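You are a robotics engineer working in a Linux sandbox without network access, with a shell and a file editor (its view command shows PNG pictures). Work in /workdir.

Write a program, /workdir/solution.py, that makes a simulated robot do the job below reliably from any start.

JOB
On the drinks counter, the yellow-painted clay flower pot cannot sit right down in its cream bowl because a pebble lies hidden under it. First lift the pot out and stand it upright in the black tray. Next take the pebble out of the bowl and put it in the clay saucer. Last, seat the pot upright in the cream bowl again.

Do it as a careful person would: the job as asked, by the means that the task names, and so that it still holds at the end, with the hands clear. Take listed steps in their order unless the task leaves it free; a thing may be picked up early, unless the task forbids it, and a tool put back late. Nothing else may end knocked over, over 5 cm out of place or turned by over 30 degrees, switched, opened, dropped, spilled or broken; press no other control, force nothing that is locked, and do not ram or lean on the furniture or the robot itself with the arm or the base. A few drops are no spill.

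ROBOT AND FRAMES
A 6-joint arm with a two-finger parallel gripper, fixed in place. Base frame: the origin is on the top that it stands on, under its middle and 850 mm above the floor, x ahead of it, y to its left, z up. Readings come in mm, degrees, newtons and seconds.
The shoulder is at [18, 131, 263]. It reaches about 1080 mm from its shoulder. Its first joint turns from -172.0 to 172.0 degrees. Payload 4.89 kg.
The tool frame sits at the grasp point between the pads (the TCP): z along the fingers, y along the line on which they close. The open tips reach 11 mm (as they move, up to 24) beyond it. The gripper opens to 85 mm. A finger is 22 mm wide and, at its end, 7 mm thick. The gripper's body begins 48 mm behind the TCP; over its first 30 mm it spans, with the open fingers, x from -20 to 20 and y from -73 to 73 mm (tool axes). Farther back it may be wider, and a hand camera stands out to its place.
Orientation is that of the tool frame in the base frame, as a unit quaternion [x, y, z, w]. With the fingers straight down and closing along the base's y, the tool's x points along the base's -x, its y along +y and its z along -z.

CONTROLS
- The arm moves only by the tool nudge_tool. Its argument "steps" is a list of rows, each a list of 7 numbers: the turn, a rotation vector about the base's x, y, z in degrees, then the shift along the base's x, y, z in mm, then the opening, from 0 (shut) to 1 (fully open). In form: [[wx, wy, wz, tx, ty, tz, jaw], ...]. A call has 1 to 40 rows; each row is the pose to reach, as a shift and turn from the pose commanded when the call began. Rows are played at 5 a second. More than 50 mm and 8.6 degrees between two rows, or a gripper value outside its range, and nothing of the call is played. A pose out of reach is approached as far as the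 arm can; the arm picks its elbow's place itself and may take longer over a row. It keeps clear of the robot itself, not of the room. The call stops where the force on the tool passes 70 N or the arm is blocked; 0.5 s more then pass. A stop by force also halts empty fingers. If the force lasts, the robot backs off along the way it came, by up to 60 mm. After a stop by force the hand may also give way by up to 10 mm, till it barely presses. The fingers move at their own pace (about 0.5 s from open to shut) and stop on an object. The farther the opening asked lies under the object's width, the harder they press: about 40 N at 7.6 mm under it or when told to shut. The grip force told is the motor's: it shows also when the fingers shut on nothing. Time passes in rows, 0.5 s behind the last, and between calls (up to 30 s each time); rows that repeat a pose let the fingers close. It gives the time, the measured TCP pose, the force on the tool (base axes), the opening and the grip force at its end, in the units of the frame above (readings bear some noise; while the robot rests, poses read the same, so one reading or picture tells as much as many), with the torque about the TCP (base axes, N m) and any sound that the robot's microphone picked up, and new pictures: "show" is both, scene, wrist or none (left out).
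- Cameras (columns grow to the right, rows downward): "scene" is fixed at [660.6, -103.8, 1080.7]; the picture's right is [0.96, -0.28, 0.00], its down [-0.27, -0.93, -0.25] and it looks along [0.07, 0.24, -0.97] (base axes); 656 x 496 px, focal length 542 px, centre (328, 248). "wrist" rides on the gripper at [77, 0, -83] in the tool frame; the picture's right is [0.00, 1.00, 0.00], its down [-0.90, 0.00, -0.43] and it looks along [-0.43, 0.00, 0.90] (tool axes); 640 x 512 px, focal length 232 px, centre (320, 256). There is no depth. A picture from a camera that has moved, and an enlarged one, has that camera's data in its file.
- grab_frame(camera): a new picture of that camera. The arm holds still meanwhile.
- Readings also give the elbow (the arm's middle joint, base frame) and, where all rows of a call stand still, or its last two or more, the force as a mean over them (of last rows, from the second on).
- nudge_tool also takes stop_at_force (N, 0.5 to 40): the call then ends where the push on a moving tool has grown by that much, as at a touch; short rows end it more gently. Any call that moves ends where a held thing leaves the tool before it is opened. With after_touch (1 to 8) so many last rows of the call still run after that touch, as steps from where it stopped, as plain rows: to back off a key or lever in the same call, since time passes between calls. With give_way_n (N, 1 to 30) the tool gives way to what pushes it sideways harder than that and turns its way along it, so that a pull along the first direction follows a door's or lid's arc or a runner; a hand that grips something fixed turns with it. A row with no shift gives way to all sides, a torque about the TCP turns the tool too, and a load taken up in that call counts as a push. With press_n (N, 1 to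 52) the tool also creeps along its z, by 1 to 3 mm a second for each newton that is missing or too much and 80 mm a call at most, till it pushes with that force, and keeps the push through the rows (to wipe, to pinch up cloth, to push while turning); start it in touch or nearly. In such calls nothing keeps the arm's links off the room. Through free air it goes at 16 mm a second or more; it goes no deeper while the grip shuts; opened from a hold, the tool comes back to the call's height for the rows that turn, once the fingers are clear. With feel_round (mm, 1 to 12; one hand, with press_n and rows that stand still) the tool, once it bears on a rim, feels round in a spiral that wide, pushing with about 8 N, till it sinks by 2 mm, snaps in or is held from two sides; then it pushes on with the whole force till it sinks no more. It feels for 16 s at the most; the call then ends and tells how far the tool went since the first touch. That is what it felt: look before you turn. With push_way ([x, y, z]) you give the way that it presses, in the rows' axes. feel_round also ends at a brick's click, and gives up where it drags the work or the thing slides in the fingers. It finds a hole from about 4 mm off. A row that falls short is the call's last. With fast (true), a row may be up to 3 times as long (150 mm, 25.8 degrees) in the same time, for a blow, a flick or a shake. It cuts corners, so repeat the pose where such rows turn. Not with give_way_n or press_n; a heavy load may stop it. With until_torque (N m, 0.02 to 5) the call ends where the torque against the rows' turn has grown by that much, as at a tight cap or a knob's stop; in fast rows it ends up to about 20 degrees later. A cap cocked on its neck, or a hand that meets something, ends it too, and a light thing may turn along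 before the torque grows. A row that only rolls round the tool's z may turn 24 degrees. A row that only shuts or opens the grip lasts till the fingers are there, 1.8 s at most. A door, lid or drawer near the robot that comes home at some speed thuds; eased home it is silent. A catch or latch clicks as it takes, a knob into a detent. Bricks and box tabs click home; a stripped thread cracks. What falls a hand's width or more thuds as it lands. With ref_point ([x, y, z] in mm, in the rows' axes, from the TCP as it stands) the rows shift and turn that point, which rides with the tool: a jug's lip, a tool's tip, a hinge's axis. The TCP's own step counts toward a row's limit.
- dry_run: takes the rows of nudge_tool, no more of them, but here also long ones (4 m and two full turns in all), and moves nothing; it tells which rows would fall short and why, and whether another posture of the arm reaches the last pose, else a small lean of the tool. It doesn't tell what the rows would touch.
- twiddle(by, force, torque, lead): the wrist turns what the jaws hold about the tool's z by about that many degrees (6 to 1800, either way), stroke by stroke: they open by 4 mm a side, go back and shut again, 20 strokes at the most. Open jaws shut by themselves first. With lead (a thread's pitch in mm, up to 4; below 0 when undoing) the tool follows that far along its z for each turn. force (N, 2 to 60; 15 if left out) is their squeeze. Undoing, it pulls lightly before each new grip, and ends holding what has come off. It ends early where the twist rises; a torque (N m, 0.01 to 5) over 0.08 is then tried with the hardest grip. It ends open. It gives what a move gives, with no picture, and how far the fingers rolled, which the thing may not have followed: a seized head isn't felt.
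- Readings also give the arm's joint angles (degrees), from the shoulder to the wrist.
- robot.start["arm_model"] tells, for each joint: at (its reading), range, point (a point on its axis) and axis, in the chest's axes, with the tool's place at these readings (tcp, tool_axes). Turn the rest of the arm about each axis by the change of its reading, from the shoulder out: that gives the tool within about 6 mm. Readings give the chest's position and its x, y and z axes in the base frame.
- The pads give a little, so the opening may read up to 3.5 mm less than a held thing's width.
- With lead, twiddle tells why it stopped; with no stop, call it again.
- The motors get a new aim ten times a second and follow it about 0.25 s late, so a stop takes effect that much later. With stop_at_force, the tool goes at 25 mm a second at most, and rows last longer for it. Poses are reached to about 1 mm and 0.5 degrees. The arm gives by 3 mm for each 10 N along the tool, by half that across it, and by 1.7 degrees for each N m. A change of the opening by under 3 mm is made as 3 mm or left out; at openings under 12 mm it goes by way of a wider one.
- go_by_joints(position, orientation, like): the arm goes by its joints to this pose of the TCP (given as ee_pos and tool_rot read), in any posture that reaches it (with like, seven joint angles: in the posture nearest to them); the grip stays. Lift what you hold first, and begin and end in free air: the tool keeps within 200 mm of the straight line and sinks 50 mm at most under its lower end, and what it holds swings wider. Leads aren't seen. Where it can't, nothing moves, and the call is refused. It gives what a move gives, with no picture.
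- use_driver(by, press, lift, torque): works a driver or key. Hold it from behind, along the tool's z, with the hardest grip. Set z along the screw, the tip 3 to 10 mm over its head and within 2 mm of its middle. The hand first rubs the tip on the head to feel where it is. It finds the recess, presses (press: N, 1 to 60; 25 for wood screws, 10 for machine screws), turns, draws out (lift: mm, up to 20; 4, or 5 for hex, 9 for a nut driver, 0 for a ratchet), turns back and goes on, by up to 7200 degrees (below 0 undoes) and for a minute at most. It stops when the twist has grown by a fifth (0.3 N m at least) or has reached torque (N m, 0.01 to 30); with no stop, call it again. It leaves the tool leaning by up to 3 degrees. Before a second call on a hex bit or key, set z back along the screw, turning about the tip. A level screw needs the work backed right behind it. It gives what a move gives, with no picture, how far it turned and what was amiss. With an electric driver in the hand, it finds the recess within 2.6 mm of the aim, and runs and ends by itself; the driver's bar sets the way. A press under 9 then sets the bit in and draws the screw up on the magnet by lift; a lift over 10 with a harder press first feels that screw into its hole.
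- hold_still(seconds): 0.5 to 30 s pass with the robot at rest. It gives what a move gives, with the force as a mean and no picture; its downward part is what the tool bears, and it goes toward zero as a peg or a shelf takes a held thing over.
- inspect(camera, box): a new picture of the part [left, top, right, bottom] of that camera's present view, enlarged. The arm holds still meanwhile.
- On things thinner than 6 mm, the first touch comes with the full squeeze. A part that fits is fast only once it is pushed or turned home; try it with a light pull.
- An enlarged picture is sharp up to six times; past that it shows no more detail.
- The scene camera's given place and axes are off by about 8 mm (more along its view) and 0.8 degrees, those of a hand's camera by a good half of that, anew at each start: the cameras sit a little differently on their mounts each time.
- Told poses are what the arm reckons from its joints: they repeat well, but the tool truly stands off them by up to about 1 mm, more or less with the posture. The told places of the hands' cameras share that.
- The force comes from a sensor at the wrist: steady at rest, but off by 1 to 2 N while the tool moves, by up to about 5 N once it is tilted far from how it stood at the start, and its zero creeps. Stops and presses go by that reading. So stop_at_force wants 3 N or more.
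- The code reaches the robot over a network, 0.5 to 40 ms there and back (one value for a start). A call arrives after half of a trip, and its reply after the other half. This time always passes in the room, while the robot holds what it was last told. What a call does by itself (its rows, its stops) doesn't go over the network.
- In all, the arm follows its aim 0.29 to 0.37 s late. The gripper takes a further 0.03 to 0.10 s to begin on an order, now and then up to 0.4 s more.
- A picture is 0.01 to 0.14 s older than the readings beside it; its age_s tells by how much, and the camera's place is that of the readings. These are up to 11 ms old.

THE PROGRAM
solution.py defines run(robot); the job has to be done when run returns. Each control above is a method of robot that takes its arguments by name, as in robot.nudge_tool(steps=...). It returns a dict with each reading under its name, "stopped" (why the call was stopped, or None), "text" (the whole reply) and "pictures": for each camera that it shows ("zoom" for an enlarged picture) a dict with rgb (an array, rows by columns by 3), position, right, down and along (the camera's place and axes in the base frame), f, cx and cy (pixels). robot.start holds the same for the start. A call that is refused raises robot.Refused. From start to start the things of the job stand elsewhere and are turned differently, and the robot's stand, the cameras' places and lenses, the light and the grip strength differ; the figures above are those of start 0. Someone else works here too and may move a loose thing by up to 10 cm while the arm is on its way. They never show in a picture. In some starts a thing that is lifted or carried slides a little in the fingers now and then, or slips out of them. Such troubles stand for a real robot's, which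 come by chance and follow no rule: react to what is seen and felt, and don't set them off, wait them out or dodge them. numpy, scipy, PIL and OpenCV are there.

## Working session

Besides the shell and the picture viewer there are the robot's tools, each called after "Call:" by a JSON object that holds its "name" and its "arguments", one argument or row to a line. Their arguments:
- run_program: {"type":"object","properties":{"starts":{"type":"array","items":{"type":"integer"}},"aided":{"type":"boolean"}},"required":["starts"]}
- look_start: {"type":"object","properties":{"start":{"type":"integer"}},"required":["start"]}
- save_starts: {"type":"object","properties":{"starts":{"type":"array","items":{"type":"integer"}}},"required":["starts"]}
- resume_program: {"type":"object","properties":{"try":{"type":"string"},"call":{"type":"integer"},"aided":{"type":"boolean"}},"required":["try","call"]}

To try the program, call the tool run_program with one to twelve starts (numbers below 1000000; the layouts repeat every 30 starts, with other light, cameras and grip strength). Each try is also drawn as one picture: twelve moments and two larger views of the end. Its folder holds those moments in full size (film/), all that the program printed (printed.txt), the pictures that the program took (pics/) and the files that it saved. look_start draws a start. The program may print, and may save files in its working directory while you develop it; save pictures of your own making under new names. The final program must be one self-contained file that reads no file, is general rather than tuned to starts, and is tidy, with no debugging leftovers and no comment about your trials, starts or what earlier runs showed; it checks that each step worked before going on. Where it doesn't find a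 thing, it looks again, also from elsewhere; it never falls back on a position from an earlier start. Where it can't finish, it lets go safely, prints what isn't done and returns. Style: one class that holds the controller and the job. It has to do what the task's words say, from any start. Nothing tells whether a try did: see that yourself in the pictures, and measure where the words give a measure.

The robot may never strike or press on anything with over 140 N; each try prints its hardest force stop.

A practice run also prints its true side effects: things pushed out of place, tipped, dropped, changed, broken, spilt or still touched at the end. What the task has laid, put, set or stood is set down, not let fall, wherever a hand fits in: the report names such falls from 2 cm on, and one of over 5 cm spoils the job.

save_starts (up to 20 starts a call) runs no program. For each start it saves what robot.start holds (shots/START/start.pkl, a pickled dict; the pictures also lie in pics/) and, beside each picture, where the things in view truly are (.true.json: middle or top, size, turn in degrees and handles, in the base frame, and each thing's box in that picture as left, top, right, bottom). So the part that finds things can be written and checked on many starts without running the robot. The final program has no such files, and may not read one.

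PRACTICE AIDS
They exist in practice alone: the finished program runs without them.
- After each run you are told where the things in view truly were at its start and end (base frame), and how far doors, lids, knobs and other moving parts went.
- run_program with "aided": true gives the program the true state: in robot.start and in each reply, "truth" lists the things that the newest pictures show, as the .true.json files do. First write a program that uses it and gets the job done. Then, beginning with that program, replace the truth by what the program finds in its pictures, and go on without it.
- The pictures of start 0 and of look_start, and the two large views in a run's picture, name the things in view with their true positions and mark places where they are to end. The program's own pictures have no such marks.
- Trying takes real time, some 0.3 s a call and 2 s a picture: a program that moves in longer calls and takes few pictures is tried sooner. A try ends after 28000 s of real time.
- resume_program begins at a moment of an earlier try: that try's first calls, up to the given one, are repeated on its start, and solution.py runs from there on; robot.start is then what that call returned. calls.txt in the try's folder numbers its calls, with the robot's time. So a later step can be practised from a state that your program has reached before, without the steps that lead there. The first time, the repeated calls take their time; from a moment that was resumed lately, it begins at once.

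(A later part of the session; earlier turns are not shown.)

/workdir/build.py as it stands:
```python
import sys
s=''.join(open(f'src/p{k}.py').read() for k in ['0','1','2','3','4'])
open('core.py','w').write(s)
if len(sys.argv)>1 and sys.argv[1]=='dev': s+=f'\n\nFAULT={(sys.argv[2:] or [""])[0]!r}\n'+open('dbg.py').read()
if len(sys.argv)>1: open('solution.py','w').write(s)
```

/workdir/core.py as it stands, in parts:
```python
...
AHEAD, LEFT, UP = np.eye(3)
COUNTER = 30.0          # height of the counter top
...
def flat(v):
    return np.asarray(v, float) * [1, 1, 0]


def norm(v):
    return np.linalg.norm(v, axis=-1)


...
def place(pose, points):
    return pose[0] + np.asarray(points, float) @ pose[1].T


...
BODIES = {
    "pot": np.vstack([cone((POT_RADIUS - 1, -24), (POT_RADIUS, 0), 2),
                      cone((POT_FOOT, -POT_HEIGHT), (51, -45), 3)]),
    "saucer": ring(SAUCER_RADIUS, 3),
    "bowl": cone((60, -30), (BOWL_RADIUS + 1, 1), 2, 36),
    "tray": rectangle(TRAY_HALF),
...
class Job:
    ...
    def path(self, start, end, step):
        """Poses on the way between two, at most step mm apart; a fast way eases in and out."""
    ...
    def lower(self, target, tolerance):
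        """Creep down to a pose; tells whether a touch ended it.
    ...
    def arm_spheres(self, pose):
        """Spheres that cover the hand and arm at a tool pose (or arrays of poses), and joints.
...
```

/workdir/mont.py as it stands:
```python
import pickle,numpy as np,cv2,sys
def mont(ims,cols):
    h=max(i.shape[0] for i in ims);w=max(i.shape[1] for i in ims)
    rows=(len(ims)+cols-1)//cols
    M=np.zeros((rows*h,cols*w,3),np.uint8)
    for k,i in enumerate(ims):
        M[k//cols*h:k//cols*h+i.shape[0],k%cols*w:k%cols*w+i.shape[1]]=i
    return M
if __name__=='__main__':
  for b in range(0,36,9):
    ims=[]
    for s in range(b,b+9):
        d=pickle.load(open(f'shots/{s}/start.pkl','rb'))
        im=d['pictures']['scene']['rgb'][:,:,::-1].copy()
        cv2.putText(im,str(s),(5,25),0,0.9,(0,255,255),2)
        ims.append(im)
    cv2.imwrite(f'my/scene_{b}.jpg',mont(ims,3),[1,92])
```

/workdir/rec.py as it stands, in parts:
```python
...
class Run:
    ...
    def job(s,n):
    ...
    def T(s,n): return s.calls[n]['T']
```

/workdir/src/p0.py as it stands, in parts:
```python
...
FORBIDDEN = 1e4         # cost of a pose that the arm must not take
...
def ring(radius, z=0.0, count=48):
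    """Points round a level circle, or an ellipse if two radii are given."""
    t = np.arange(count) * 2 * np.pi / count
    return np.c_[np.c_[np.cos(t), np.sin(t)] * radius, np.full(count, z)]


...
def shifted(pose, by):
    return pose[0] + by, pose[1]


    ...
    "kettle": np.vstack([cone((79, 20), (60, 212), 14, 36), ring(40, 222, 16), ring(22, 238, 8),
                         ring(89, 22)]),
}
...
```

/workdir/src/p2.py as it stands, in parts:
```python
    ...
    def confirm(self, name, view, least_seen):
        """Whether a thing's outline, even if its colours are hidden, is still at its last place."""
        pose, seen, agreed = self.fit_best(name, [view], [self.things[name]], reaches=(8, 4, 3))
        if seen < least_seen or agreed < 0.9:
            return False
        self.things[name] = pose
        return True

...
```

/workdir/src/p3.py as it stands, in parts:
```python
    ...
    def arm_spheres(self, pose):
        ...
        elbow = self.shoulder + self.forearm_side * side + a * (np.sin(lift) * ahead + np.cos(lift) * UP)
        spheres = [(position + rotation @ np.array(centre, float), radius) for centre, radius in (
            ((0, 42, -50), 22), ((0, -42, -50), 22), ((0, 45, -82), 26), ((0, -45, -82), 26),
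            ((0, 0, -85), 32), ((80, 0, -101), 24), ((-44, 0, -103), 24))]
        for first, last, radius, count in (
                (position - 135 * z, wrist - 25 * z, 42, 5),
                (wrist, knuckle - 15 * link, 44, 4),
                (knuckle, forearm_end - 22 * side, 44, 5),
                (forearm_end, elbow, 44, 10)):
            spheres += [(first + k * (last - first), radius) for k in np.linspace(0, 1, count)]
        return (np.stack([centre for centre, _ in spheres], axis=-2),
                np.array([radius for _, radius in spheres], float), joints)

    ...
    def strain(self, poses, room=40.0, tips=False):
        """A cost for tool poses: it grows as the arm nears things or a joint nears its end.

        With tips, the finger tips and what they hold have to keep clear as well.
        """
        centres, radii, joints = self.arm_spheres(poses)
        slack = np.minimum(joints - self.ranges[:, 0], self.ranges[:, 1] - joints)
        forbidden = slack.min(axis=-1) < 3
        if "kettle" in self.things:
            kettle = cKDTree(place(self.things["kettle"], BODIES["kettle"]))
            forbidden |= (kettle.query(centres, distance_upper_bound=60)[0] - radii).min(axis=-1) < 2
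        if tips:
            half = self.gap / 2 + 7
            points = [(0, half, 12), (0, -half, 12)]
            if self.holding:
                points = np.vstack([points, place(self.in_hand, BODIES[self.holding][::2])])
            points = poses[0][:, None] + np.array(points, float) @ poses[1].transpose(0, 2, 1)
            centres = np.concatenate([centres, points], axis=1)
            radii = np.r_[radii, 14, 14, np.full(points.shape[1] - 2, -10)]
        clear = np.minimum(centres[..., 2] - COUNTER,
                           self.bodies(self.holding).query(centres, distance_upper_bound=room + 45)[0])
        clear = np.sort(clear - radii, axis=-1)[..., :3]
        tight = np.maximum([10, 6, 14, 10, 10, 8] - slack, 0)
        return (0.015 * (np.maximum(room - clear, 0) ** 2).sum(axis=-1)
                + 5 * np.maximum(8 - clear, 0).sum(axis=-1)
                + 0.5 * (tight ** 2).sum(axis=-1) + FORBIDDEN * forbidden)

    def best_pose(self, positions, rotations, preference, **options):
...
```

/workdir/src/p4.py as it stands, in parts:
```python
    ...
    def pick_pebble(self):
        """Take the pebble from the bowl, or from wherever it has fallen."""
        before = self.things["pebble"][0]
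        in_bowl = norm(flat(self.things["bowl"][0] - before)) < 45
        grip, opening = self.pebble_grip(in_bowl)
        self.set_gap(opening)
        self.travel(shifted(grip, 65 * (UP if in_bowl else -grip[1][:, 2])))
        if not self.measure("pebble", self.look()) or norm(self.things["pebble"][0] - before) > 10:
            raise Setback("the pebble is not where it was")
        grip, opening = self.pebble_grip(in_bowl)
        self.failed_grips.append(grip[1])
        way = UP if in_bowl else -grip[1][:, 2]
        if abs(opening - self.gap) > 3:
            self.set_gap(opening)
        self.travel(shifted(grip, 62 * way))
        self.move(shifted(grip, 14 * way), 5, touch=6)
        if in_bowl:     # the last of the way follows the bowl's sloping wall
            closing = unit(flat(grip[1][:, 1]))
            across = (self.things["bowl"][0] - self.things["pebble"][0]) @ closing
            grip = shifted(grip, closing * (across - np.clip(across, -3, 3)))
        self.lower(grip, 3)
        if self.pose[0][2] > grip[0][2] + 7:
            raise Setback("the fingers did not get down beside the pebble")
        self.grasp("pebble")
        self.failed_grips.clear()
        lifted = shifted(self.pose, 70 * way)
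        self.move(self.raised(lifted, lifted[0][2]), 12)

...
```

```bash
cd /workdir && cat > t17.py <<'E'
from rec import *
import sys
def kclear(J,pose,K):
    c,r,j=J.arm_spheres(pose); d=cKDTree(place(K,BODIES['kettle'])).query(c)[0]-r; return d.min(),c[d.argmin()]
def true_k(R):
    for n in sorted(R.calls):
        t=R.T(n).get('base')
        if t: return (flat(t['centre'])+UP*COUNTER,np.eye(3))
if __name__=='__main__':
  for run,ns in (('015_start69',(69,70,72)),('015_start74',(65,76,77,89,101,102,116)),('013_start69',(141,154,168))):
    R=Run(run); K=true_k(R)
    for n in ns:
        J=R.job(n); a=kclear(J,J.pose,J.things['kettle']); b=kclear(J,J.pose,K)
        print(run,n,'est %.1f true %.1f'%(a[0],b[0]),b[1]-K[0],'elbow',R.calls[n]['reply']['joint angles'][3])
  for d in sorted(glob.glob('runs/010*')+glob.glob('runs/012*')+glob.glob('runs/013*')):
    R=Run(os.path.basename(d)); K=true_k(R); o=[]
    for n,c in R.calls.items():
        if c['name']=='nudge_tool' and 'kettle' in c['things']:
            J=R.job(n); o.append((round(kclear(J,J.pose,K)[0]),round(kclear(J,J.pose,J.things['kettle'])[0]),n,c['who'][:18]))
    print(d[5:],sorted(o)[:2])
E
python3 t17.py
```

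```text
015_start69 69 est 19.9 true 23.0 [ 54.4  51.4 279.2] elbow 13.9
015_start69 70 est 13.2 true 15.5 [ 55.6  52.1 269.2] elbow 13.3
015_start69 72 est 66.1 true 68.0 [ 49.5  57.2 336.3] elbow 14.5
015_start74 65 est 20.6 true 23.2 [116.7   5.5 247.6] elbow 21.3
015_start74 76 est 22.4 true 23.3 [ 84.5 -20.2 273.5] elbow 19.0
015_start74 77 est 14.5 true 15.5 [ 85.  -20.8 264.6] elbow 18.5
015_start74 89 est 24.0 true 26.7 [121.    5.4 247.3] elbow 19.5
015_start74 101 est 28.3 true 30.2 [106.4 -11.2 269.1] elbow 14.2
015_start74 102 est 17.1 true 19.1 [103.2 -10.9 257.1] elbow 16.6
015_start74 116 est 21.2 true 24.3 [116.7  55.8 198. ] elbow 41.6
013_start69 141 est 11.7 true 14.2 [ 50.7  36.5 279.4] elbow 15.5
013_start69 154 est 13.7 true 16.6 [ 16.9  61.8 280.5] elbow 6.2
013_start69 168 est 11.9 true 14.1 [ 49.4  32.6 282. ] elbow 16.0
010_start0 [(85, 79, 71, 'put_pebble>set_dow'), (85, 79, 72, 'put_pebble>release')]
010_start11 [(67, 64, 77, 'pick_pebble>lower'), (67, 65, 78, 'pick_pebble>grasp>')]
010_start12 [(89, 86, 49, 'pick_pebble>lower'), (90, 86, 50, 'pick_pebble>grasp>')]
010_start13 [(43, 41, 56, 'put_pebble>set_dow'), (43, 41, 57, 'put_pebble>release')]
010_start14 [(49, 48, 49, 'pick_pebble>lower'), (49, 48, 50, 'pick_pebble>grasp>')]
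010_start15 [(70, 68, 70, 'put_pebble>set_dow'), (70, 68, 71, 'put_pebble>release')]
010_start16 [(42, 37, 61, 'pot_rests_in>exami'), (71, 67, 48, 'pick_pebble>lower')]
010_start17 [(94, 91, 48, 'pick_pebble>lower'), (94, 92, 49, 'pick_pebble>grasp>')]
010_start18 [(104, 101, 58, 'put_pebble>release'), (104, 102, 56, 'put_pebble')]
010_start19 [(76, 73, 49, 'pick_pebble>lower'), (76, 73, 50, 'pick_pebble>grasp>')]
010_start21 [(44, 44, 62, 'pot_rests_in>exami'), (49, 49, 48, 'pick_pebble>lower')]
010_start6 [(62, 61, 48, 'pick_pebble>lower'), (62, 61, 49, 'pick_pebble>grasp>')]
012_start52 [(43, 39, 75, 'put_pebble'), (60, 56, 85, 'put_pebble>set_dow')]
012_start53 [(68, 66, 82, 'put_pebble>set_dow'), (68, 66, 83, 'put_pebble>release')]
012_start54 [(46, 46, 87, 'pick_pebble>lower'), (46, 46, 88, 'pick_pebble>grasp>')]
012_start55 [(84, 85, 68, 'pick_pebble>lower'), (85, 85, 69, 'pick_pebble>grasp>')]
012_start57 [(46, 43, 80, 'put_pebble>set_dow'), (46, 43, 81, 'put_pebble>release')]
012_start58 [(46, 44, 78, 'put_pebble'), (61, 59, 88, 'put_pebble>set_dow')]
013_start56 [(16, 14, 73, 'put_pebble>set_dow'), (16, 14, 74, 'put_pebble>release')]
013_start58 [(37, 35, 116, 'put_pebble>set_dow'), (39, 37, 117, 'put_pebble>release')]
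013_start59 [(103, 102, 160, 'pick_pebble'), (103, 102, 161, 'pick_pebble>lower')]
013_start65 [(29, 29, 80, 'pick_pebble>lower'), (29, 29, 81, 'pick_pebble>grasp>')]
013_start69 [(14, 12, 141, 'pick_pebble>lower'), (14, 12, 168, 'pick_pebble>lower')]
```

```bash
cd /workdir && cat > t18.py <<'E'
from t17 import *
for run,ns in (('015_start69',(69,70)),('015_start74',(65,77,102,116)),('013_start69',(141,154,168)),('013_start56',(73,))):
    R=Run(run); K=true_k(R)
    for n in ns:
        J=R.job(n); c,r,j=J.arm_spheres(J.pose); rep=R.calls[n]['reply']; b=kclear(J,J.pose,K)
        k=np.argmin(norm(c-b[1]))
        print(run,n,'sphere',k,'of',len(c),b[1]-K[0],'%.0f'%b[0],'model elbow',c[-1],'%.1f'%j[2],'read',rep['elbow'],rep['joint angles'][3])
T=R.T(73); print([(k,T[k]) for k in ('kettle','lid','base') if k in T]); print(J.upper_arm,J.forearm,J.forearm_side,J.wrist_side)
E
python3 t18.py
```

```text
015_start69 69 sphere 20 of 31 [ 54.4  51.4 279.2] 23 model elbow [476.6 -41.6 336.5] 14.0 read [477.0, -41.1, 337.0] 13.9
015_start69 70 sphere 20 of 31 [ 55.6  52.1 269.2] 16 model elbow [477.9 -41.3 328.9] 13.3 read [477.9, -41.0, 328.9] 13.3
015_start74 65 sphere 20 of 31 [116.7   5.5 247.6] 23 model elbow [ 320.7 -325.1  346.7] 21.5 read [320.9, -324.9, 346.0] 21.3
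015_start74 77 sphere 20 of 31 [ 85.  -20.8 264.6] 16 model elbow [ 304.  -338.2  345.3] 18.6 read [303.9, -338.1, 344.9] 18.5
015_start74 102 sphere 20 of 31 [103.2 -10.9 257.1] 19 model elbow [ 313.6 -333.4  335.3] 16.8 read [314.1, -333.2, 333.9] 16.6
015_start74 116 sphere 20 of 31 [116.7  55.8 198. ] 24 model elbow [ 326.6 -305.8  389.7] 41.7 read [327.1, -305.9, 390.0] 41.6
013_start69 141 sphere 20 of 31 [ 50.7  36.5 279.4] 14 model elbow [474.6 -49.3 342.7] 15.7 read [475.1, -49.0, 341.9] 15.5
013_start69 154 sphere 22 of 31 [ 16.9  61.8 280.5] 17 model elbow [479.7 -50.8 307.1] 5.4 read [479.2, -51.2, 310.0] 6.2
013_start69 168 sphere 20 of 31 [ 49.4  32.6 282. ] 14 model elbow [473.8 -51.3 345.8] 16.2 read [474.0, -50.9, 345.1] 16.0
013_start56 73 sphere 20 of 31 [ 53.5 111.6 167.1] 16 model elbow [483.1 -36.9 281.8] 15.0 read [482.9, -36.9, 281.9] 15.1
[('kettle', {'name': 'kettle', 'centre': [776.0, -210.0, 144.0], 'size': [219.0, 156.0, 196.0], 'yaw': 180.0, 'tilt': 0, 'foot_top_z': [46.0, 242.0], 'handles': [[683.0, -210.0, 159.0]]}), ('lid', {'name': 'kettle lid', 'centre': [804.0, -211.0, 245.0], 'handles': [[821.0, -210.0, 268.0]], 'moves': 'turns', 'axis': [0.0, -1.0, 0.0], 'pivot': [746.0, -210.0, 245.0], 'now': -0.0, 'shut_open': [0.0, 82.0]}), ('base', {'name': 'kettle base', 'centre': [808.0, -210.0, 42.0], 'size': [179.0, 179.0, 23.0], 'yaw': 180.0, 'tilt': 0, 'foot_top_z': [30.0, 53.0]})]
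425.08947373681224 391.9684640085771 7.027480000000001 133.99403999999998
```

View /workdir/runs/015_start74/film.png

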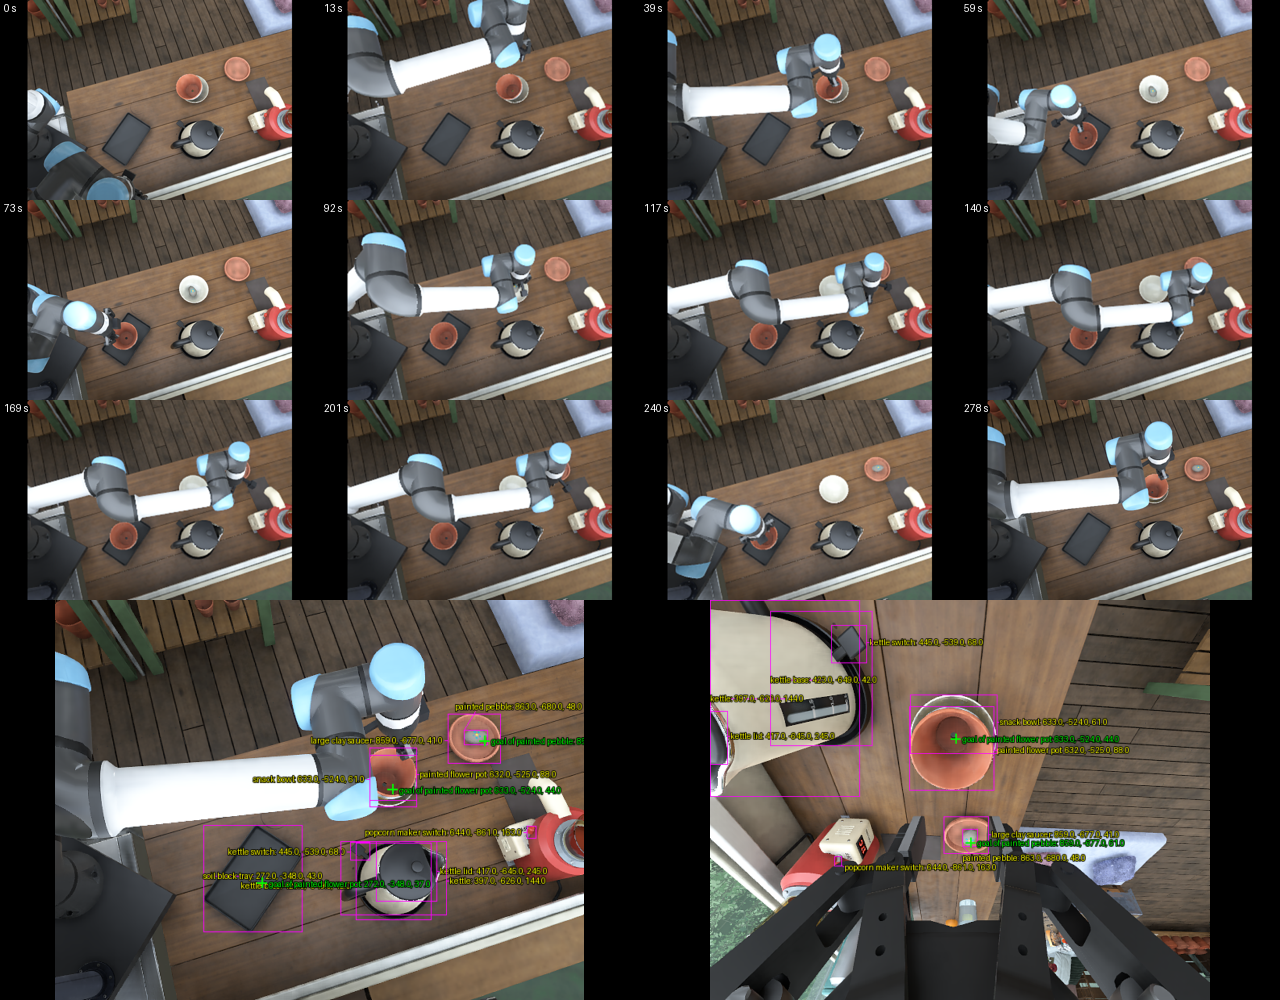

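```bash
cd /workdir && python3 - <<'E'
def sub(f,a,b):
    s=open(f).read(); assert s.count(a)==1,(f,a,s.count(a)); open(f,'w').write(s.replace(a,b))
sub('src/p3.py','(forearm_end, elbow, 44, 10)','(forearm_end, elbow, 57, 12)')
sub('src/p0.py','''                         ring(89, 22)]),''','''                         ring(89, 22), ring(78, 208)]),     # last: the spout, whichever way it points''')
sub('src/p3.py','''        forbidden = slack.min(axis=-1) < 3
        if "kettle" in self.things:
            kettle = cKDTree(place(self.things["kettle"], BODIES["kettle"]))
            forbidden |= (kettle.query(centres, distance_upper_bound=60)[0] - radii).min(axis=-1) < 2
''','''        cost = 0.5 * (np.maximum([10, 6, 14, 10, 10, 8] - slack, 0) ** 2).sum(axis=-1)
        cost += FORBIDDEN * (slack.min(axis=-1) < 3)
        if "kettle" in self.things:
            kettle = cKDTree(place(self.things["kettle"], BODIES["kettle"]))
            clear = (kettle.query(centres, distance_upper_bound=80)[0] - radii).min(axis=-1)
            cost += 2 * np.maximum(12 - clear, 0) ** 2 + FORBIDDEN * (clear < 0)
''')
sub('src/p3.py','''        tight = np.maximum([10, 6, 14, 10, 10, 8] - slack, 0)
        return (0.015 * (np.maximum(room - clear, 0) ** 2).sum(axis=-1)
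                + 5 * np.maximum(8 - clear, 0).sum(axis=-1)
                + 0.5 * (tight ** 2).sum(axis=-1) + FORBIDDEN * forbidden)
''','''        return cost + (0.015 * np.maximum(room - clear, 0) ** 2
                       + 5 * np.maximum(8 - clear, 0)).sum(axis=-1)
''')
sub('src/p3.py','distance_upper_bound=room + 45','distance_upper_bound=room + 60')
sub('src/p2.py','if seen < least_seen or agreed < 0.9:','if seen < least_seen or agreed < (0.65 if name == "pebble" else 0.9):')
sub('src/p4.py','''            grip = shifted(grip, closing * (across - np.clip(across, -3, 3)))
        self.lower(grip, 3)
''','''            grip = shifted(grip, closing * (across - np.clip(across, -3, 3)))
        self.lower(grip if in_bowl else shifted(grip, -3 * UP), 6)
''')
E
python3 build.py; python3 t18.py | cut -c1-80; cat t10.py
```

```text
015_start69 69 sphere 22 of 33 [ 21.7  77.3 281.7] 15 model elbow [476.6 -41.6 3
015_start69 70 sphere 21 of 33 [ 58.1  73.9 269.2] 6 model elbow [477.9 -41.3 32
015_start74 65 sphere 22 of 33 [112.6  46.7 253.9] 7 model elbow [ 320.7 -325.1 
015_start74 77 sphere 22 of 33 [ 82.9  20.8 269.2] 5 model elbow [ 304.  -338.2 
015_start74 102 sphere 22 of 33 [100.   30.6 261.5] 3 model elbow [ 313.6 -333.4
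015_start74 116 sphere 20 of 33 [116.7  55.8 198. ] 9 model elbow [ 326.6 -305.8
013_start69 141 sphere 22 of 33 [ 18.4  63.  282.4] 6 model elbow [474.6 -49.3 3
013_start69 154 sphere 23 of 33 [-10.6  65.6 280.2] 5 model elbow [479.7 -50.8 3
013_start69 168 sphere 22 of 33 [ 17.3  59.4 285.1] 6 model elbow [473.8 -51.3 3
013_start56 73 sphere 23 of 33 [-13.4 140.7 182.5] 11 model elbow [483.1 -36.9 2
[('kettle', {'name': 'kettle', 'centre': [776.0, -210.0, 144.0], 'size': [219.0,
425.08947373681224 391.9684640085771 7.027480000000001 133.99403999999998
from t9 import *
import time
for s in (0,1,3,6,7,11,12,20,29):
    R=Run(f"009_start{s}")
    n=next(n for n,r in R.calls.items() if r['who'].startswith('pick_pebble>grasp'))
    J=R.job(n); J.gap=55; t=time.time(); g=J.pebble_grip(); J.pose=g; J.holding='pebble'; J.in_hand=compose(invert(g),J.things['pebble']); J.gap=41
    p=J.hand_for_pebble(); q=J.from_arm(J.to_arm(p)); assert near(p,q,.01)
    J.pose=J.raised(g,g[0][2]+70); legs=[]
    def mv(tg,step):
        P=J.path(J.pose,tg,step); legs.append(f'{tg[0]} n{len(P[0])} minz{P[0][:,2].min():.0f} st{J.strain(P,25,True).max():.0f}'); J.pose=tg
    J.move=mv; J.travel(shifted(p,UP*35))
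    print(s,J.arm_spheres(g)[2][2:],J.arm_spheres(p)[2][2:],'lean %.0f'%angle(p[1][:,2],-UP),'short',flat(place(p,J.in_hand[0])-J.things['saucer'][0])[:2],'clear %.0f %.0f'%(clear(J,g)[0],clear(J,p)[0]),legs,'%.1fs'%(time.time()-t))
```

```bash
cd /workdir && sed -i 's/cost += 2 \* np.maximum(12 - clear, 0) \*\* 2 + FORBIDDEN \* (clear < 0)/cost += 0.8 * np.maximum(18 - clear, 0) ** 2 + FORBIDDEN * (clear < 0)/' src/p3.py && python3 build.py && ls shots/26 shots/26/pics && sed -n 1,30p t4.py
```

```text
shots/26:
pics
start.pkl

shots/26/pics:
000_scene.json
000_scene.png
000_scene.true.json
000_wrist.json
000_wrist.png
000_wrist.true.json
from t3 import *
K={0:(808,-210),11:(808,-210),13:(808,-210),17:(808,-210),21:(808,-210),22:(808,-160),27:(858,-210),28:(758,-160)}
def fr(s):
    F=frame(s)
    return F if F is not None else (np.r_[K[s%30],0.],np.eye(3))
def kettle():
    P=[ring(80-20*(z-50)/195,z,36) for z in range(50,246,15)]+[ring(40,250,24),ring(10,268,6)+[13,0,0],ring(89,50,36)]
    P+=[np.array([[x,y,z] for x in range(-141,-50,10) for y in (-12,12) for z in (232,)]),np.array([[-141,y,z] for y in (-12,12) for z in range(80,232,10)]),np.array([[78,0,242],[70,12,242],[70,-12,242]]),ring(14,75,6)+[-56,96,0]]
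    return np.vstack(P)
if __name__=='__main__':
 for s in range(30):
    J,d,T=job(s); F=fr(s)
    sau=np.array(T['saucer']['centre'],float); bowl=np.array(T['bowl']['centre'],float); tray=np.array(T['tray']['centre'],float)
    kt=cKDTree(place(F,kettle()))
    ot=cKDTree(np.vstack([flat(bowl)+ring(72,91),flat(tray)+[0,0,140]+POT_BODY]))
    out=unit(flat(sau-J.shoulder)); az0=np.degrees(np.arctan2(out[1],out[0]))
    C=list(itertools.product(range(0,56,2),range(-80,41,5),(0,6,12,18,24)))
    C=np.array(C,float)
    R=Rotation.from_euler('ZY',np.c_[az0+C[:,1],180-C[:,0]],degrees=True).as_matrix()@np.diag([-1.,-1,1])
    P=flat(sau)-C[:,2:]*out+[0,0,66]
    c,r,q=J.arm_spheres((P,R))
    dk=(kt.query(c)[0]-r).min(1); do=np.minimum((ot.query(c)[0]-r).min(1),(c[...,2]-r-30).min(1))
    ok=(q[:,2]>14)&(np.abs(q[:,5])<170)
    sc=np.minimum(np.minimum(dk,do),40)-0.6*C[:,2]-0.15*C[:,0]-1000*~ok
    k=sc.argmax()
    print(s,'rad %.0f'%norm(flat(sau-J.shoulder)),place(invert(F),sau)[:2],'lean,az,off',C[k],'kettle %.0f other %.0f'%(dk[k],do[k]),q[k],ok[k])
```

```bash
cd /workdir; ls; cat build.py; wc -l src/*.py
```

```text
ba.py
bowlmove.py
build.py
col.py
core.py
dbg.py
hand.py
lg.sh
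mont.py
moved.py
my
ov.py
pics
rec.py
runs
shots
solution.py
src
start0
summ.py
t1.py
t10.py
t11.py
t12.py
t13.py
t14.py
t15.py
t16.py
t17.py
t18.py
t2.py
t3.py
t4.py
t5.py
t6.py
t7.py
t8.py
t9.py
vw.py
import sys
s=''.join(open(f'src/p{k}.py').read() for k in ['0','1','2','3','4'])
open('core.py','w').write(s)
if len(sys.argv)>1 and sys.argv[1]=='dev': s+=f'\n\nFAULT={(sys.argv[2:] or [""])[0]!r}\n'+open('dbg.py').read()
if len(sys.argv)>1: open('solution.py','w').write(s)
  185 src/p0.py
  136 src/p1.py
  264 src/p2.py
  164 src/p3.py
  322 src/p4.py
 1071 total
```

```bash
cd /workdir; cat src/p0.py src/p1.py
```

```text
"""Stand the flower pot in the tray, put the pebble in the saucer, seat the pot in its bowl.

Lengths are in mm, in the base frame. A pose is a pair: position and rotation matrix.
The scene camera tells roughly where things are; the wrist camera measures them just
before each grip and each set-down, and again afterwards to check the step.
"""
import collections
import contextlib
import itertools

import cv2
import numpy as np
from scipy.optimize import least_squares
from scipy.spatial import cKDTree
from scipy.spatial.transform import Rotation

AHEAD, LEFT, UP = np.eye(3)
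COUNTER = 30.0          # height of the counter top
FULL_GAP = 85.0
CAMERA_PLACE = np.array([77.0, 0.0, -83.0])     # wrist camera, tool frame
PAST_FINGERS = np.array([-0.3, 0.0, 0.954])     # its lines of sight past what is in front of it
PAST_POT = np.array([0.0, 0.0, 1.0])
POT_RADIUS, POT_HEIGHT, POT_FOOT = 59.5, 105.0, 38.0
BOWL_RADIUS, BOWL_TOP, BOWL_FLOOR = 71.0, COUNTER + 60, COUNTER + 4
SAUCER_RADIUS, SAUCER_TOP, SAUCER_FLOOR = 68.0, COUNTER + 20, COUNTER + 7
TRAY_HALF, TRAY_TOP, TRAY_FLOOR = (109.0, 69.0), COUNTER + 24, COUNTER + 4
PEBBLE_HALF = np.array([31.5, 20.5, 11.5])
WALL_RADIUS, WALL_FLARE, GRIP_DEPTH = 55.5, 11.0, 12.0   # where and how the pot's wall is pinched
OPEN_GAP = {"pot": 44.0, "pebble": 55.0}        # opening that clears the thing
SHUT_GAP = {"pot": 0.0, "pebble": 12.0}         # opening asked to hold it
HELD_GAP = {"pot": (3.0, 16.0), "pebble": (37.0, 68.0)}     # openings read in a square grip
CARRY_HEIGHT = BOWL_TOP + 17                    # of the pot's foot
FORBIDDEN = 1e4         # cost of a pose that the arm must not take


def unit(v):
    v = np.asarray(v, float)
    return v / np.maximum(np.linalg.norm(v, axis=-1, keepdims=True), 1e-9)


def flat(v):
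    return np.asarray(v, float) * [1, 1, 0]


def norm(v):
    return np.linalg.norm(v, axis=-1)


def dot(a, b):
    return np.sum(a * b, axis=-1)


def ramp(x, zero, one):
    return np.clip((x - zero) / (one - zero), 0, 1)


def turn(vector):
    """Rotation matrix of a rotation vector in degrees."""
    return Rotation.from_rotvec(vector, degrees=True).as_matrix()


def turn_between(start, end):
    """Rotation vector in degrees that takes one orientation to another."""
    return Rotation.from_matrix(end @ np.swapaxes(start, -1, -2)).as_rotvec(degrees=True)


def angle(a, b):
    return np.degrees(np.arccos(np.clip(unit(a) @ unit(b), -1, 1)))


def swing(a, b):
    """The shortest rotation that takes direction a to direction b."""
    return turn(unit(np.cross(a, b)) * angle(a, b))


def ring(radius, z=0.0, count=48):
    """Points round a level circle, or an ellipse if two radii are given."""
    t = np.arange(count) * 2 * np.pi / count
    return np.c_[np.c_[np.cos(t), np.sin(t)] * radius, np.full(count, z)]


def rectangle(half, z=0.0):
    """Points round a level rectangle, leaving out its rounded corners."""
    a, b = half
    s, t = np.linspace(-0.85, 0.85, 14), np.linspace(-0.75, 0.75, 10)
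    points = [(a, b * k) for k in t] + [(-a * k, b) for k in s]
    points += [(-x, -y) for x, y in points]
    return np.c_[points, np.full(len(points), z)]


def grid(centre, half, step):
    """A level square of points."""
    s = np.arange(-(half // step), half // step + 1) * step
    return centre + np.array([(x, y, 0) for x in s for y in s], float)


def place(pose, points):
    return pose[0] + np.asarray(points, float) @ pose[1].T


def compose(outer, inner):
    return place(outer, inner[0]), outer[1] @ inner[1]


def invert(pose):
    return -pose[0] @ pose[1], pose[1].T


def shifted(pose, by):
    return pose[0] + by, pose[1]


def near(a, b, mm):
    """Whether two poses agree to so many mm and half as many degrees."""
    return norm(a[0] - b[0]) < mm and norm(turn_between(a[1], b[1])) < mm / 2


def rim_patches(outline, margin, colour, core):
    """A thing seen from above: its colour just inside the outline, and not just outside."""
    outward = unit(flat(np.cross(np.roll(outline, -1, 0) - np.roll(outline, 1, 0), UP)))[::2]
    outline = outline[::2]
    return [Patch(colour, 1, outline - margin * outward, 0.5, 4),
            Patch(colour, 0, outline + 1.3 * margin * outward, 0.5, 4),
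            Patch(core, 1, 0.55 * outline, 0.1, 12)]


def cone(lower, upper, rings, count=24):
    """Points on a cone's wall between two (radius, height) pairs."""
    return np.vstack([ring(r, z, count) for r, z in np.linspace(lower, upper, rings)])


# Points of a thing that should (wanted 1) or should not (0) show a colour class. With
# facing, only the points of a round wall count whose cosine to the camera is in that range.
Patch = collections.namedtuple("Patch", "colour wanted points weight strictness facing",
                               defaults=[None])

# Things in their own frames. The origin is the middle of the rim; for the pebble it is
# its middle, and for the kettle the middle of its foot.
PATCHES = {
    "pot": rim_patches(ring(POT_RADIUS), 8, "clay", "hollow"),
    "saucer": rim_patches(ring(SAUCER_RADIUS), 10, "clay", "shallow"),
    "bowl": rim_patches(ring(BOWL_RADIUS), 8, "cream", "cream"),
    "tray": rim_patches(rectangle(TRAY_HALF), 10, "black", "black"),
    "pebble": [Patch("stone", 1, ring(0.7 * PEBBLE_HALF[:2], 3, 16), 0.5, 3),
               Patch("stone", 0, ring(PEBBLE_HALF[:2] + 9, 0, 20), 0.5, 3),
               Patch("turquoise", 1, ring(6.5, 11, 10), 0.8, 1)],
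    "kettle": [Patch("cream", 1, cone((73, 40), (58, 190), 4), 1.0, 2.5, (0.0, 1.0)),
               Patch("cream", 0, cone((84, 60), (69, 180), 3), 1.5, 2.5, (-0.2, 0.2)),
               Patch("cold", 1, np.vstack([ring(48, 212, 12), ring(25, 218, 4)]), 0.3, 3)],
}
# The curves whose outermost points make a thing's silhouette, and the channel that drops there.
OUTLINES = {
    "pot": ("clay_edge", [ring(POT_RADIUS)]),
    "saucer": ("saucer_edge", [ring(SAUCER_RADIUS), ring(58, COUNTER - SAUCER_TOP)]),
    "bowl": ("cream_edge", [ring(BOWL_RADIUS), ring(60, -30)]),
    "tray": ("cold_edge", [rectangle(TRAY_HALF), rectangle((104, 64), COUNTER - TRAY_TOP)]),
    "pebble": ("stone_edge", [ring(PEBBLE_HALF[:2])]),
}
# Points on each thing's surface, for keeping the arm clear of it.
BODIES = {
    "pot": np.vstack([cone((POT_RADIUS - 1, -24), (POT_RADIUS, 0), 2),
                      cone((POT_FOOT, -POT_HEIGHT), (51, -45), 3)]),
    "saucer": ring(SAUCER_RADIUS, 3),
    "bowl": cone((60, -30), (BOWL_RADIUS + 1, 1), 2, 36),
    "tray": rectangle(TRAY_HALF),
    "pebble": np.vstack([ring(PEBBLE_HALF[:2], 0, 12), ring(10, -PEBBLE_HALF[2], 4)]),
    "kettle": np.vstack([cone((79, 20), (60, 212), 14, 36), ring(40, 222, 16), ring(22, 238, 8),
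                         ring(89, 22), ring(78, 208)]),     # last: the spout, whichever way it points
}
# How far a fit may stray from its guess: x, y, z, then degrees about the thing's own axes.
FREEDOM = {"pot": [15, 15, 10, 14, 14, 0], "saucer": [10, 10, 0.4, 0, 0, 0],
           "bowl": [10, 10, 0.4, 0, 0, 0], "tray": [10, 10, 0.4, 0, 0, 10],
           "pebble": [6, 6, 0.5, 0, 0, 20]}
# How far each camera may be from its told place (mm) and axes (degrees).
MOUNTING = {"wrist": np.array([5, 5, 10, 0.5, 0.5, 0.5]),
            "scene": np.array([8, 8, 16, 0.8, 0.8, 0.8])}
HEIGHTS = {"saucer": SAUCER_TOP, "bowl": BOWL_TOP, "tray": TRAY_TOP,
           "pebble": BOWL_FLOOR + PEBBLE_HALF[2], "kettle": COUNTER}


class Setback(Exception):
    """A step did not go as planned; the job looks again and repeats it."""


class Job:
    """The controller and the job."""

    def __init__(self, robot):
        self.robot = robot
        self.things = {}            # name -> pose, as last measured
        self.camera_errors = dict(wrist=np.zeros(6), scene=np.zeros(6))
        self.calibrated = False
        self.holding = None
        self.jaw = 1.0
        self.in_hand = None         # pose of the held thing in the tool frame
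        self.taken_at = None        # tool pose at which it was gripped
        self.failed_grips = []      # orientations tried on the pebble since it was last held
        self.note(robot.start)
        self.read_arm_model(robot.start)

    # ---------------------------------------------------------------- moving

    def note(self, reply):
        """Keep the readings of a reply."""
        if "ee_pos" in reply:
            self.pose = (np.array(reply["ee_pos"], float),
                         Rotation.from_quat(reply["tool_rot"]).as_matrix())
            self.gap = reply["finger_gap"]
            self.force = np.array(reply["contact_force"], float)
            if self.holding:
                self.things[self.holding] = compose(self.pose, self.in_hand)
        return reply

    def nudge(self, rows, **options):
        """Play rows of turn and shift at the present opening, and check the hold after them."""
        try:
            reply = self.note(self.robot.nudge_tool(steps=[[*row, self.jaw] for row in rows],
                                                    **options))
        except self.robot.Refused as refusal:
            raise Setback(f"a move was refused: {refusal}") from refusal
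        if self.holding and self.gap < HELD_GAP[self.holding][0] / 2:
            name, self.holding = self.holding, None
            raise Setback(f"the {name} slipped out of the fingers")
        return reply

    def path(self, start, end, step):
        """Poses on the way between two, at most step mm apart; a fast way eases in and out."""
        first, last = self.to_arm(start), self.to_arm(end)
        positions, rotations = self.from_arm(np.linspace(first, last, 11))
        rows = 10 * max(norm(np.diff(positions, axis=0)).max() / step,
                        norm(turn_between(rotations[:-1], rotations[1:])).max() / min(7, step / 4))
        speed = np.ones(int(rows) + 1)
        if rows > 2 and step > 10:
            speed = np.r_[0.4, speed, 0.6, 0.25]
        share = np.cumsum(speed) / speed.sum()
        positions, rotations = self.from_arm(first + share[:, None] * (last - first))
        positions[:, 2] = start[0][2] + share * (end[0][2] - start[0][2])
        return positions, rotations

    def move(self, target, step=42.0, touch=None):
        """Go to a pose at step mm a row. With touch (N), tells whether the hand met something."""
        positions, rotations = self.path(self.pose, target, step)
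        options = dict(stop_at_force=touch) if touch else {}
        for part in np.array_split(np.arange(len(positions)), len(positions) // 25 + 1):
            rows = np.c_[turn_between(self.pose[1], rotations[part]), positions[part] - self.pose[0]]
            stopped = self.nudge(rows.tolist(), **options)["stopped"]
            if stopped and touch and "force" in stopped:
                return True
            if stopped or not near(self.pose, (positions[part[-1]], rotations[part[-1]]), 8):
                raise Setback(stopped or "the arm fell short of its aim")
        return False

    def set_gap(self, gap):
        self.jaw = float(np.clip(gap / FULL_GAP, 0, 1))
        self.nudge([[0] * 6] * 4)

    def raised(self, pose, height):
        """The pose at another height, drawn in as far as the arm's length demands."""
        arm = self.to_arm(shifted(pose, UP * (height - pose[0][2])))
        arm[1] = min(arm[1], np.sqrt(max((self.upper_arm + self.forearm - 7) ** 2 - arm[2] ** 2, 0)))
        return self.from_arm(arm)

    def travel(self, target):
        """Go to a pose by the shortest of a few routes that keeps the arm and its load clear."""
        start = self.pose
        routes = [[target]]
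        for rise in (0, 15, 40, 90, 150, 220):
            top = max(start[0][2], target[0][2]) + rise
            first, last = self.raised(start, top), self.raised(target, top)
            middle = (self.to_arm(first) + self.to_arm(last)) / 2
            routes += [[first, target], [first, last, target]]
            routes += [[first, self.from_arm(middle + [pan, 0, 0, 0, 0, 0]), last, target]
                       for pan in (-0.1, 0.1)]

        def cost(route):
            legs = list(zip([start] + route, route))
            poses = [np.concatenate(part) for part in zip(*(self.path(a, b, 10.0) for a, b in legs))]
            strain = self.strain(poses, tips=True, room=25)
            return strain.max() + 0.02 * (strain.sum() + sum(norm(b[0] - a[0]) for a, b in legs))

        for pose in min(routes, key=cost):
            if not near(self.pose, pose, 1.5):
                self.move(pose, 24.0 if self.holding else 42.0)

    def lower(self, target, tolerance):
        """Creep down to a pose; tells whether a touch ended it.

        A stop more than tolerance above the pose counts only if it repeats, as the force
        reading is noisy while the tool moves.
        """
        for _ in range(4):
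            height = self.pose[0][2]
            if not self.move(target, 1.5, touch=4):
                return False
            if self.pose[0][2] < target[0][2] + tolerance or height - self.pose[0][2] < 1:
                break
        return True

    def set_down(self, target, tolerance):
        """Lower the held thing until it touches, which has to be about at the target."""
        touched = self.lower(shifted(target, -UP * 12), 12 + tolerance)
        if not touched or self.pose[0][2] > target[0][2] + tolerance:
            raise Setback(f"the {self.holding} did not touch down where it should")

    def grasp(self, name):
        opening = self.gap
        self.set_gap(SHUT_GAP[name])
        if not HELD_GAP[name][0] < self.gap < HELD_GAP[name][1]:
            self.set_gap(opening)
            raise Setback(f"the fingers did not take the {name} squarely")
        self.holding, self.taken_at = name, self.pose
        self.in_hand = compose(invert(self.pose), self.things[name])
        if name == "pebble":        # the fingers have centred it
            self.in_hand[0][1] = 0

    def release(self):
        """Open the fingers and draw them away."""
        name, self.holding = self.holding, None
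        self.set_gap(max(OPEN_GAP[name], self.gap + 12))
        back = -self.pose[1][:, 2]
        self.move(shifted(self.pose, 60 * (back if name == "pot" else unit(back + 2 * UP))), 15)
```

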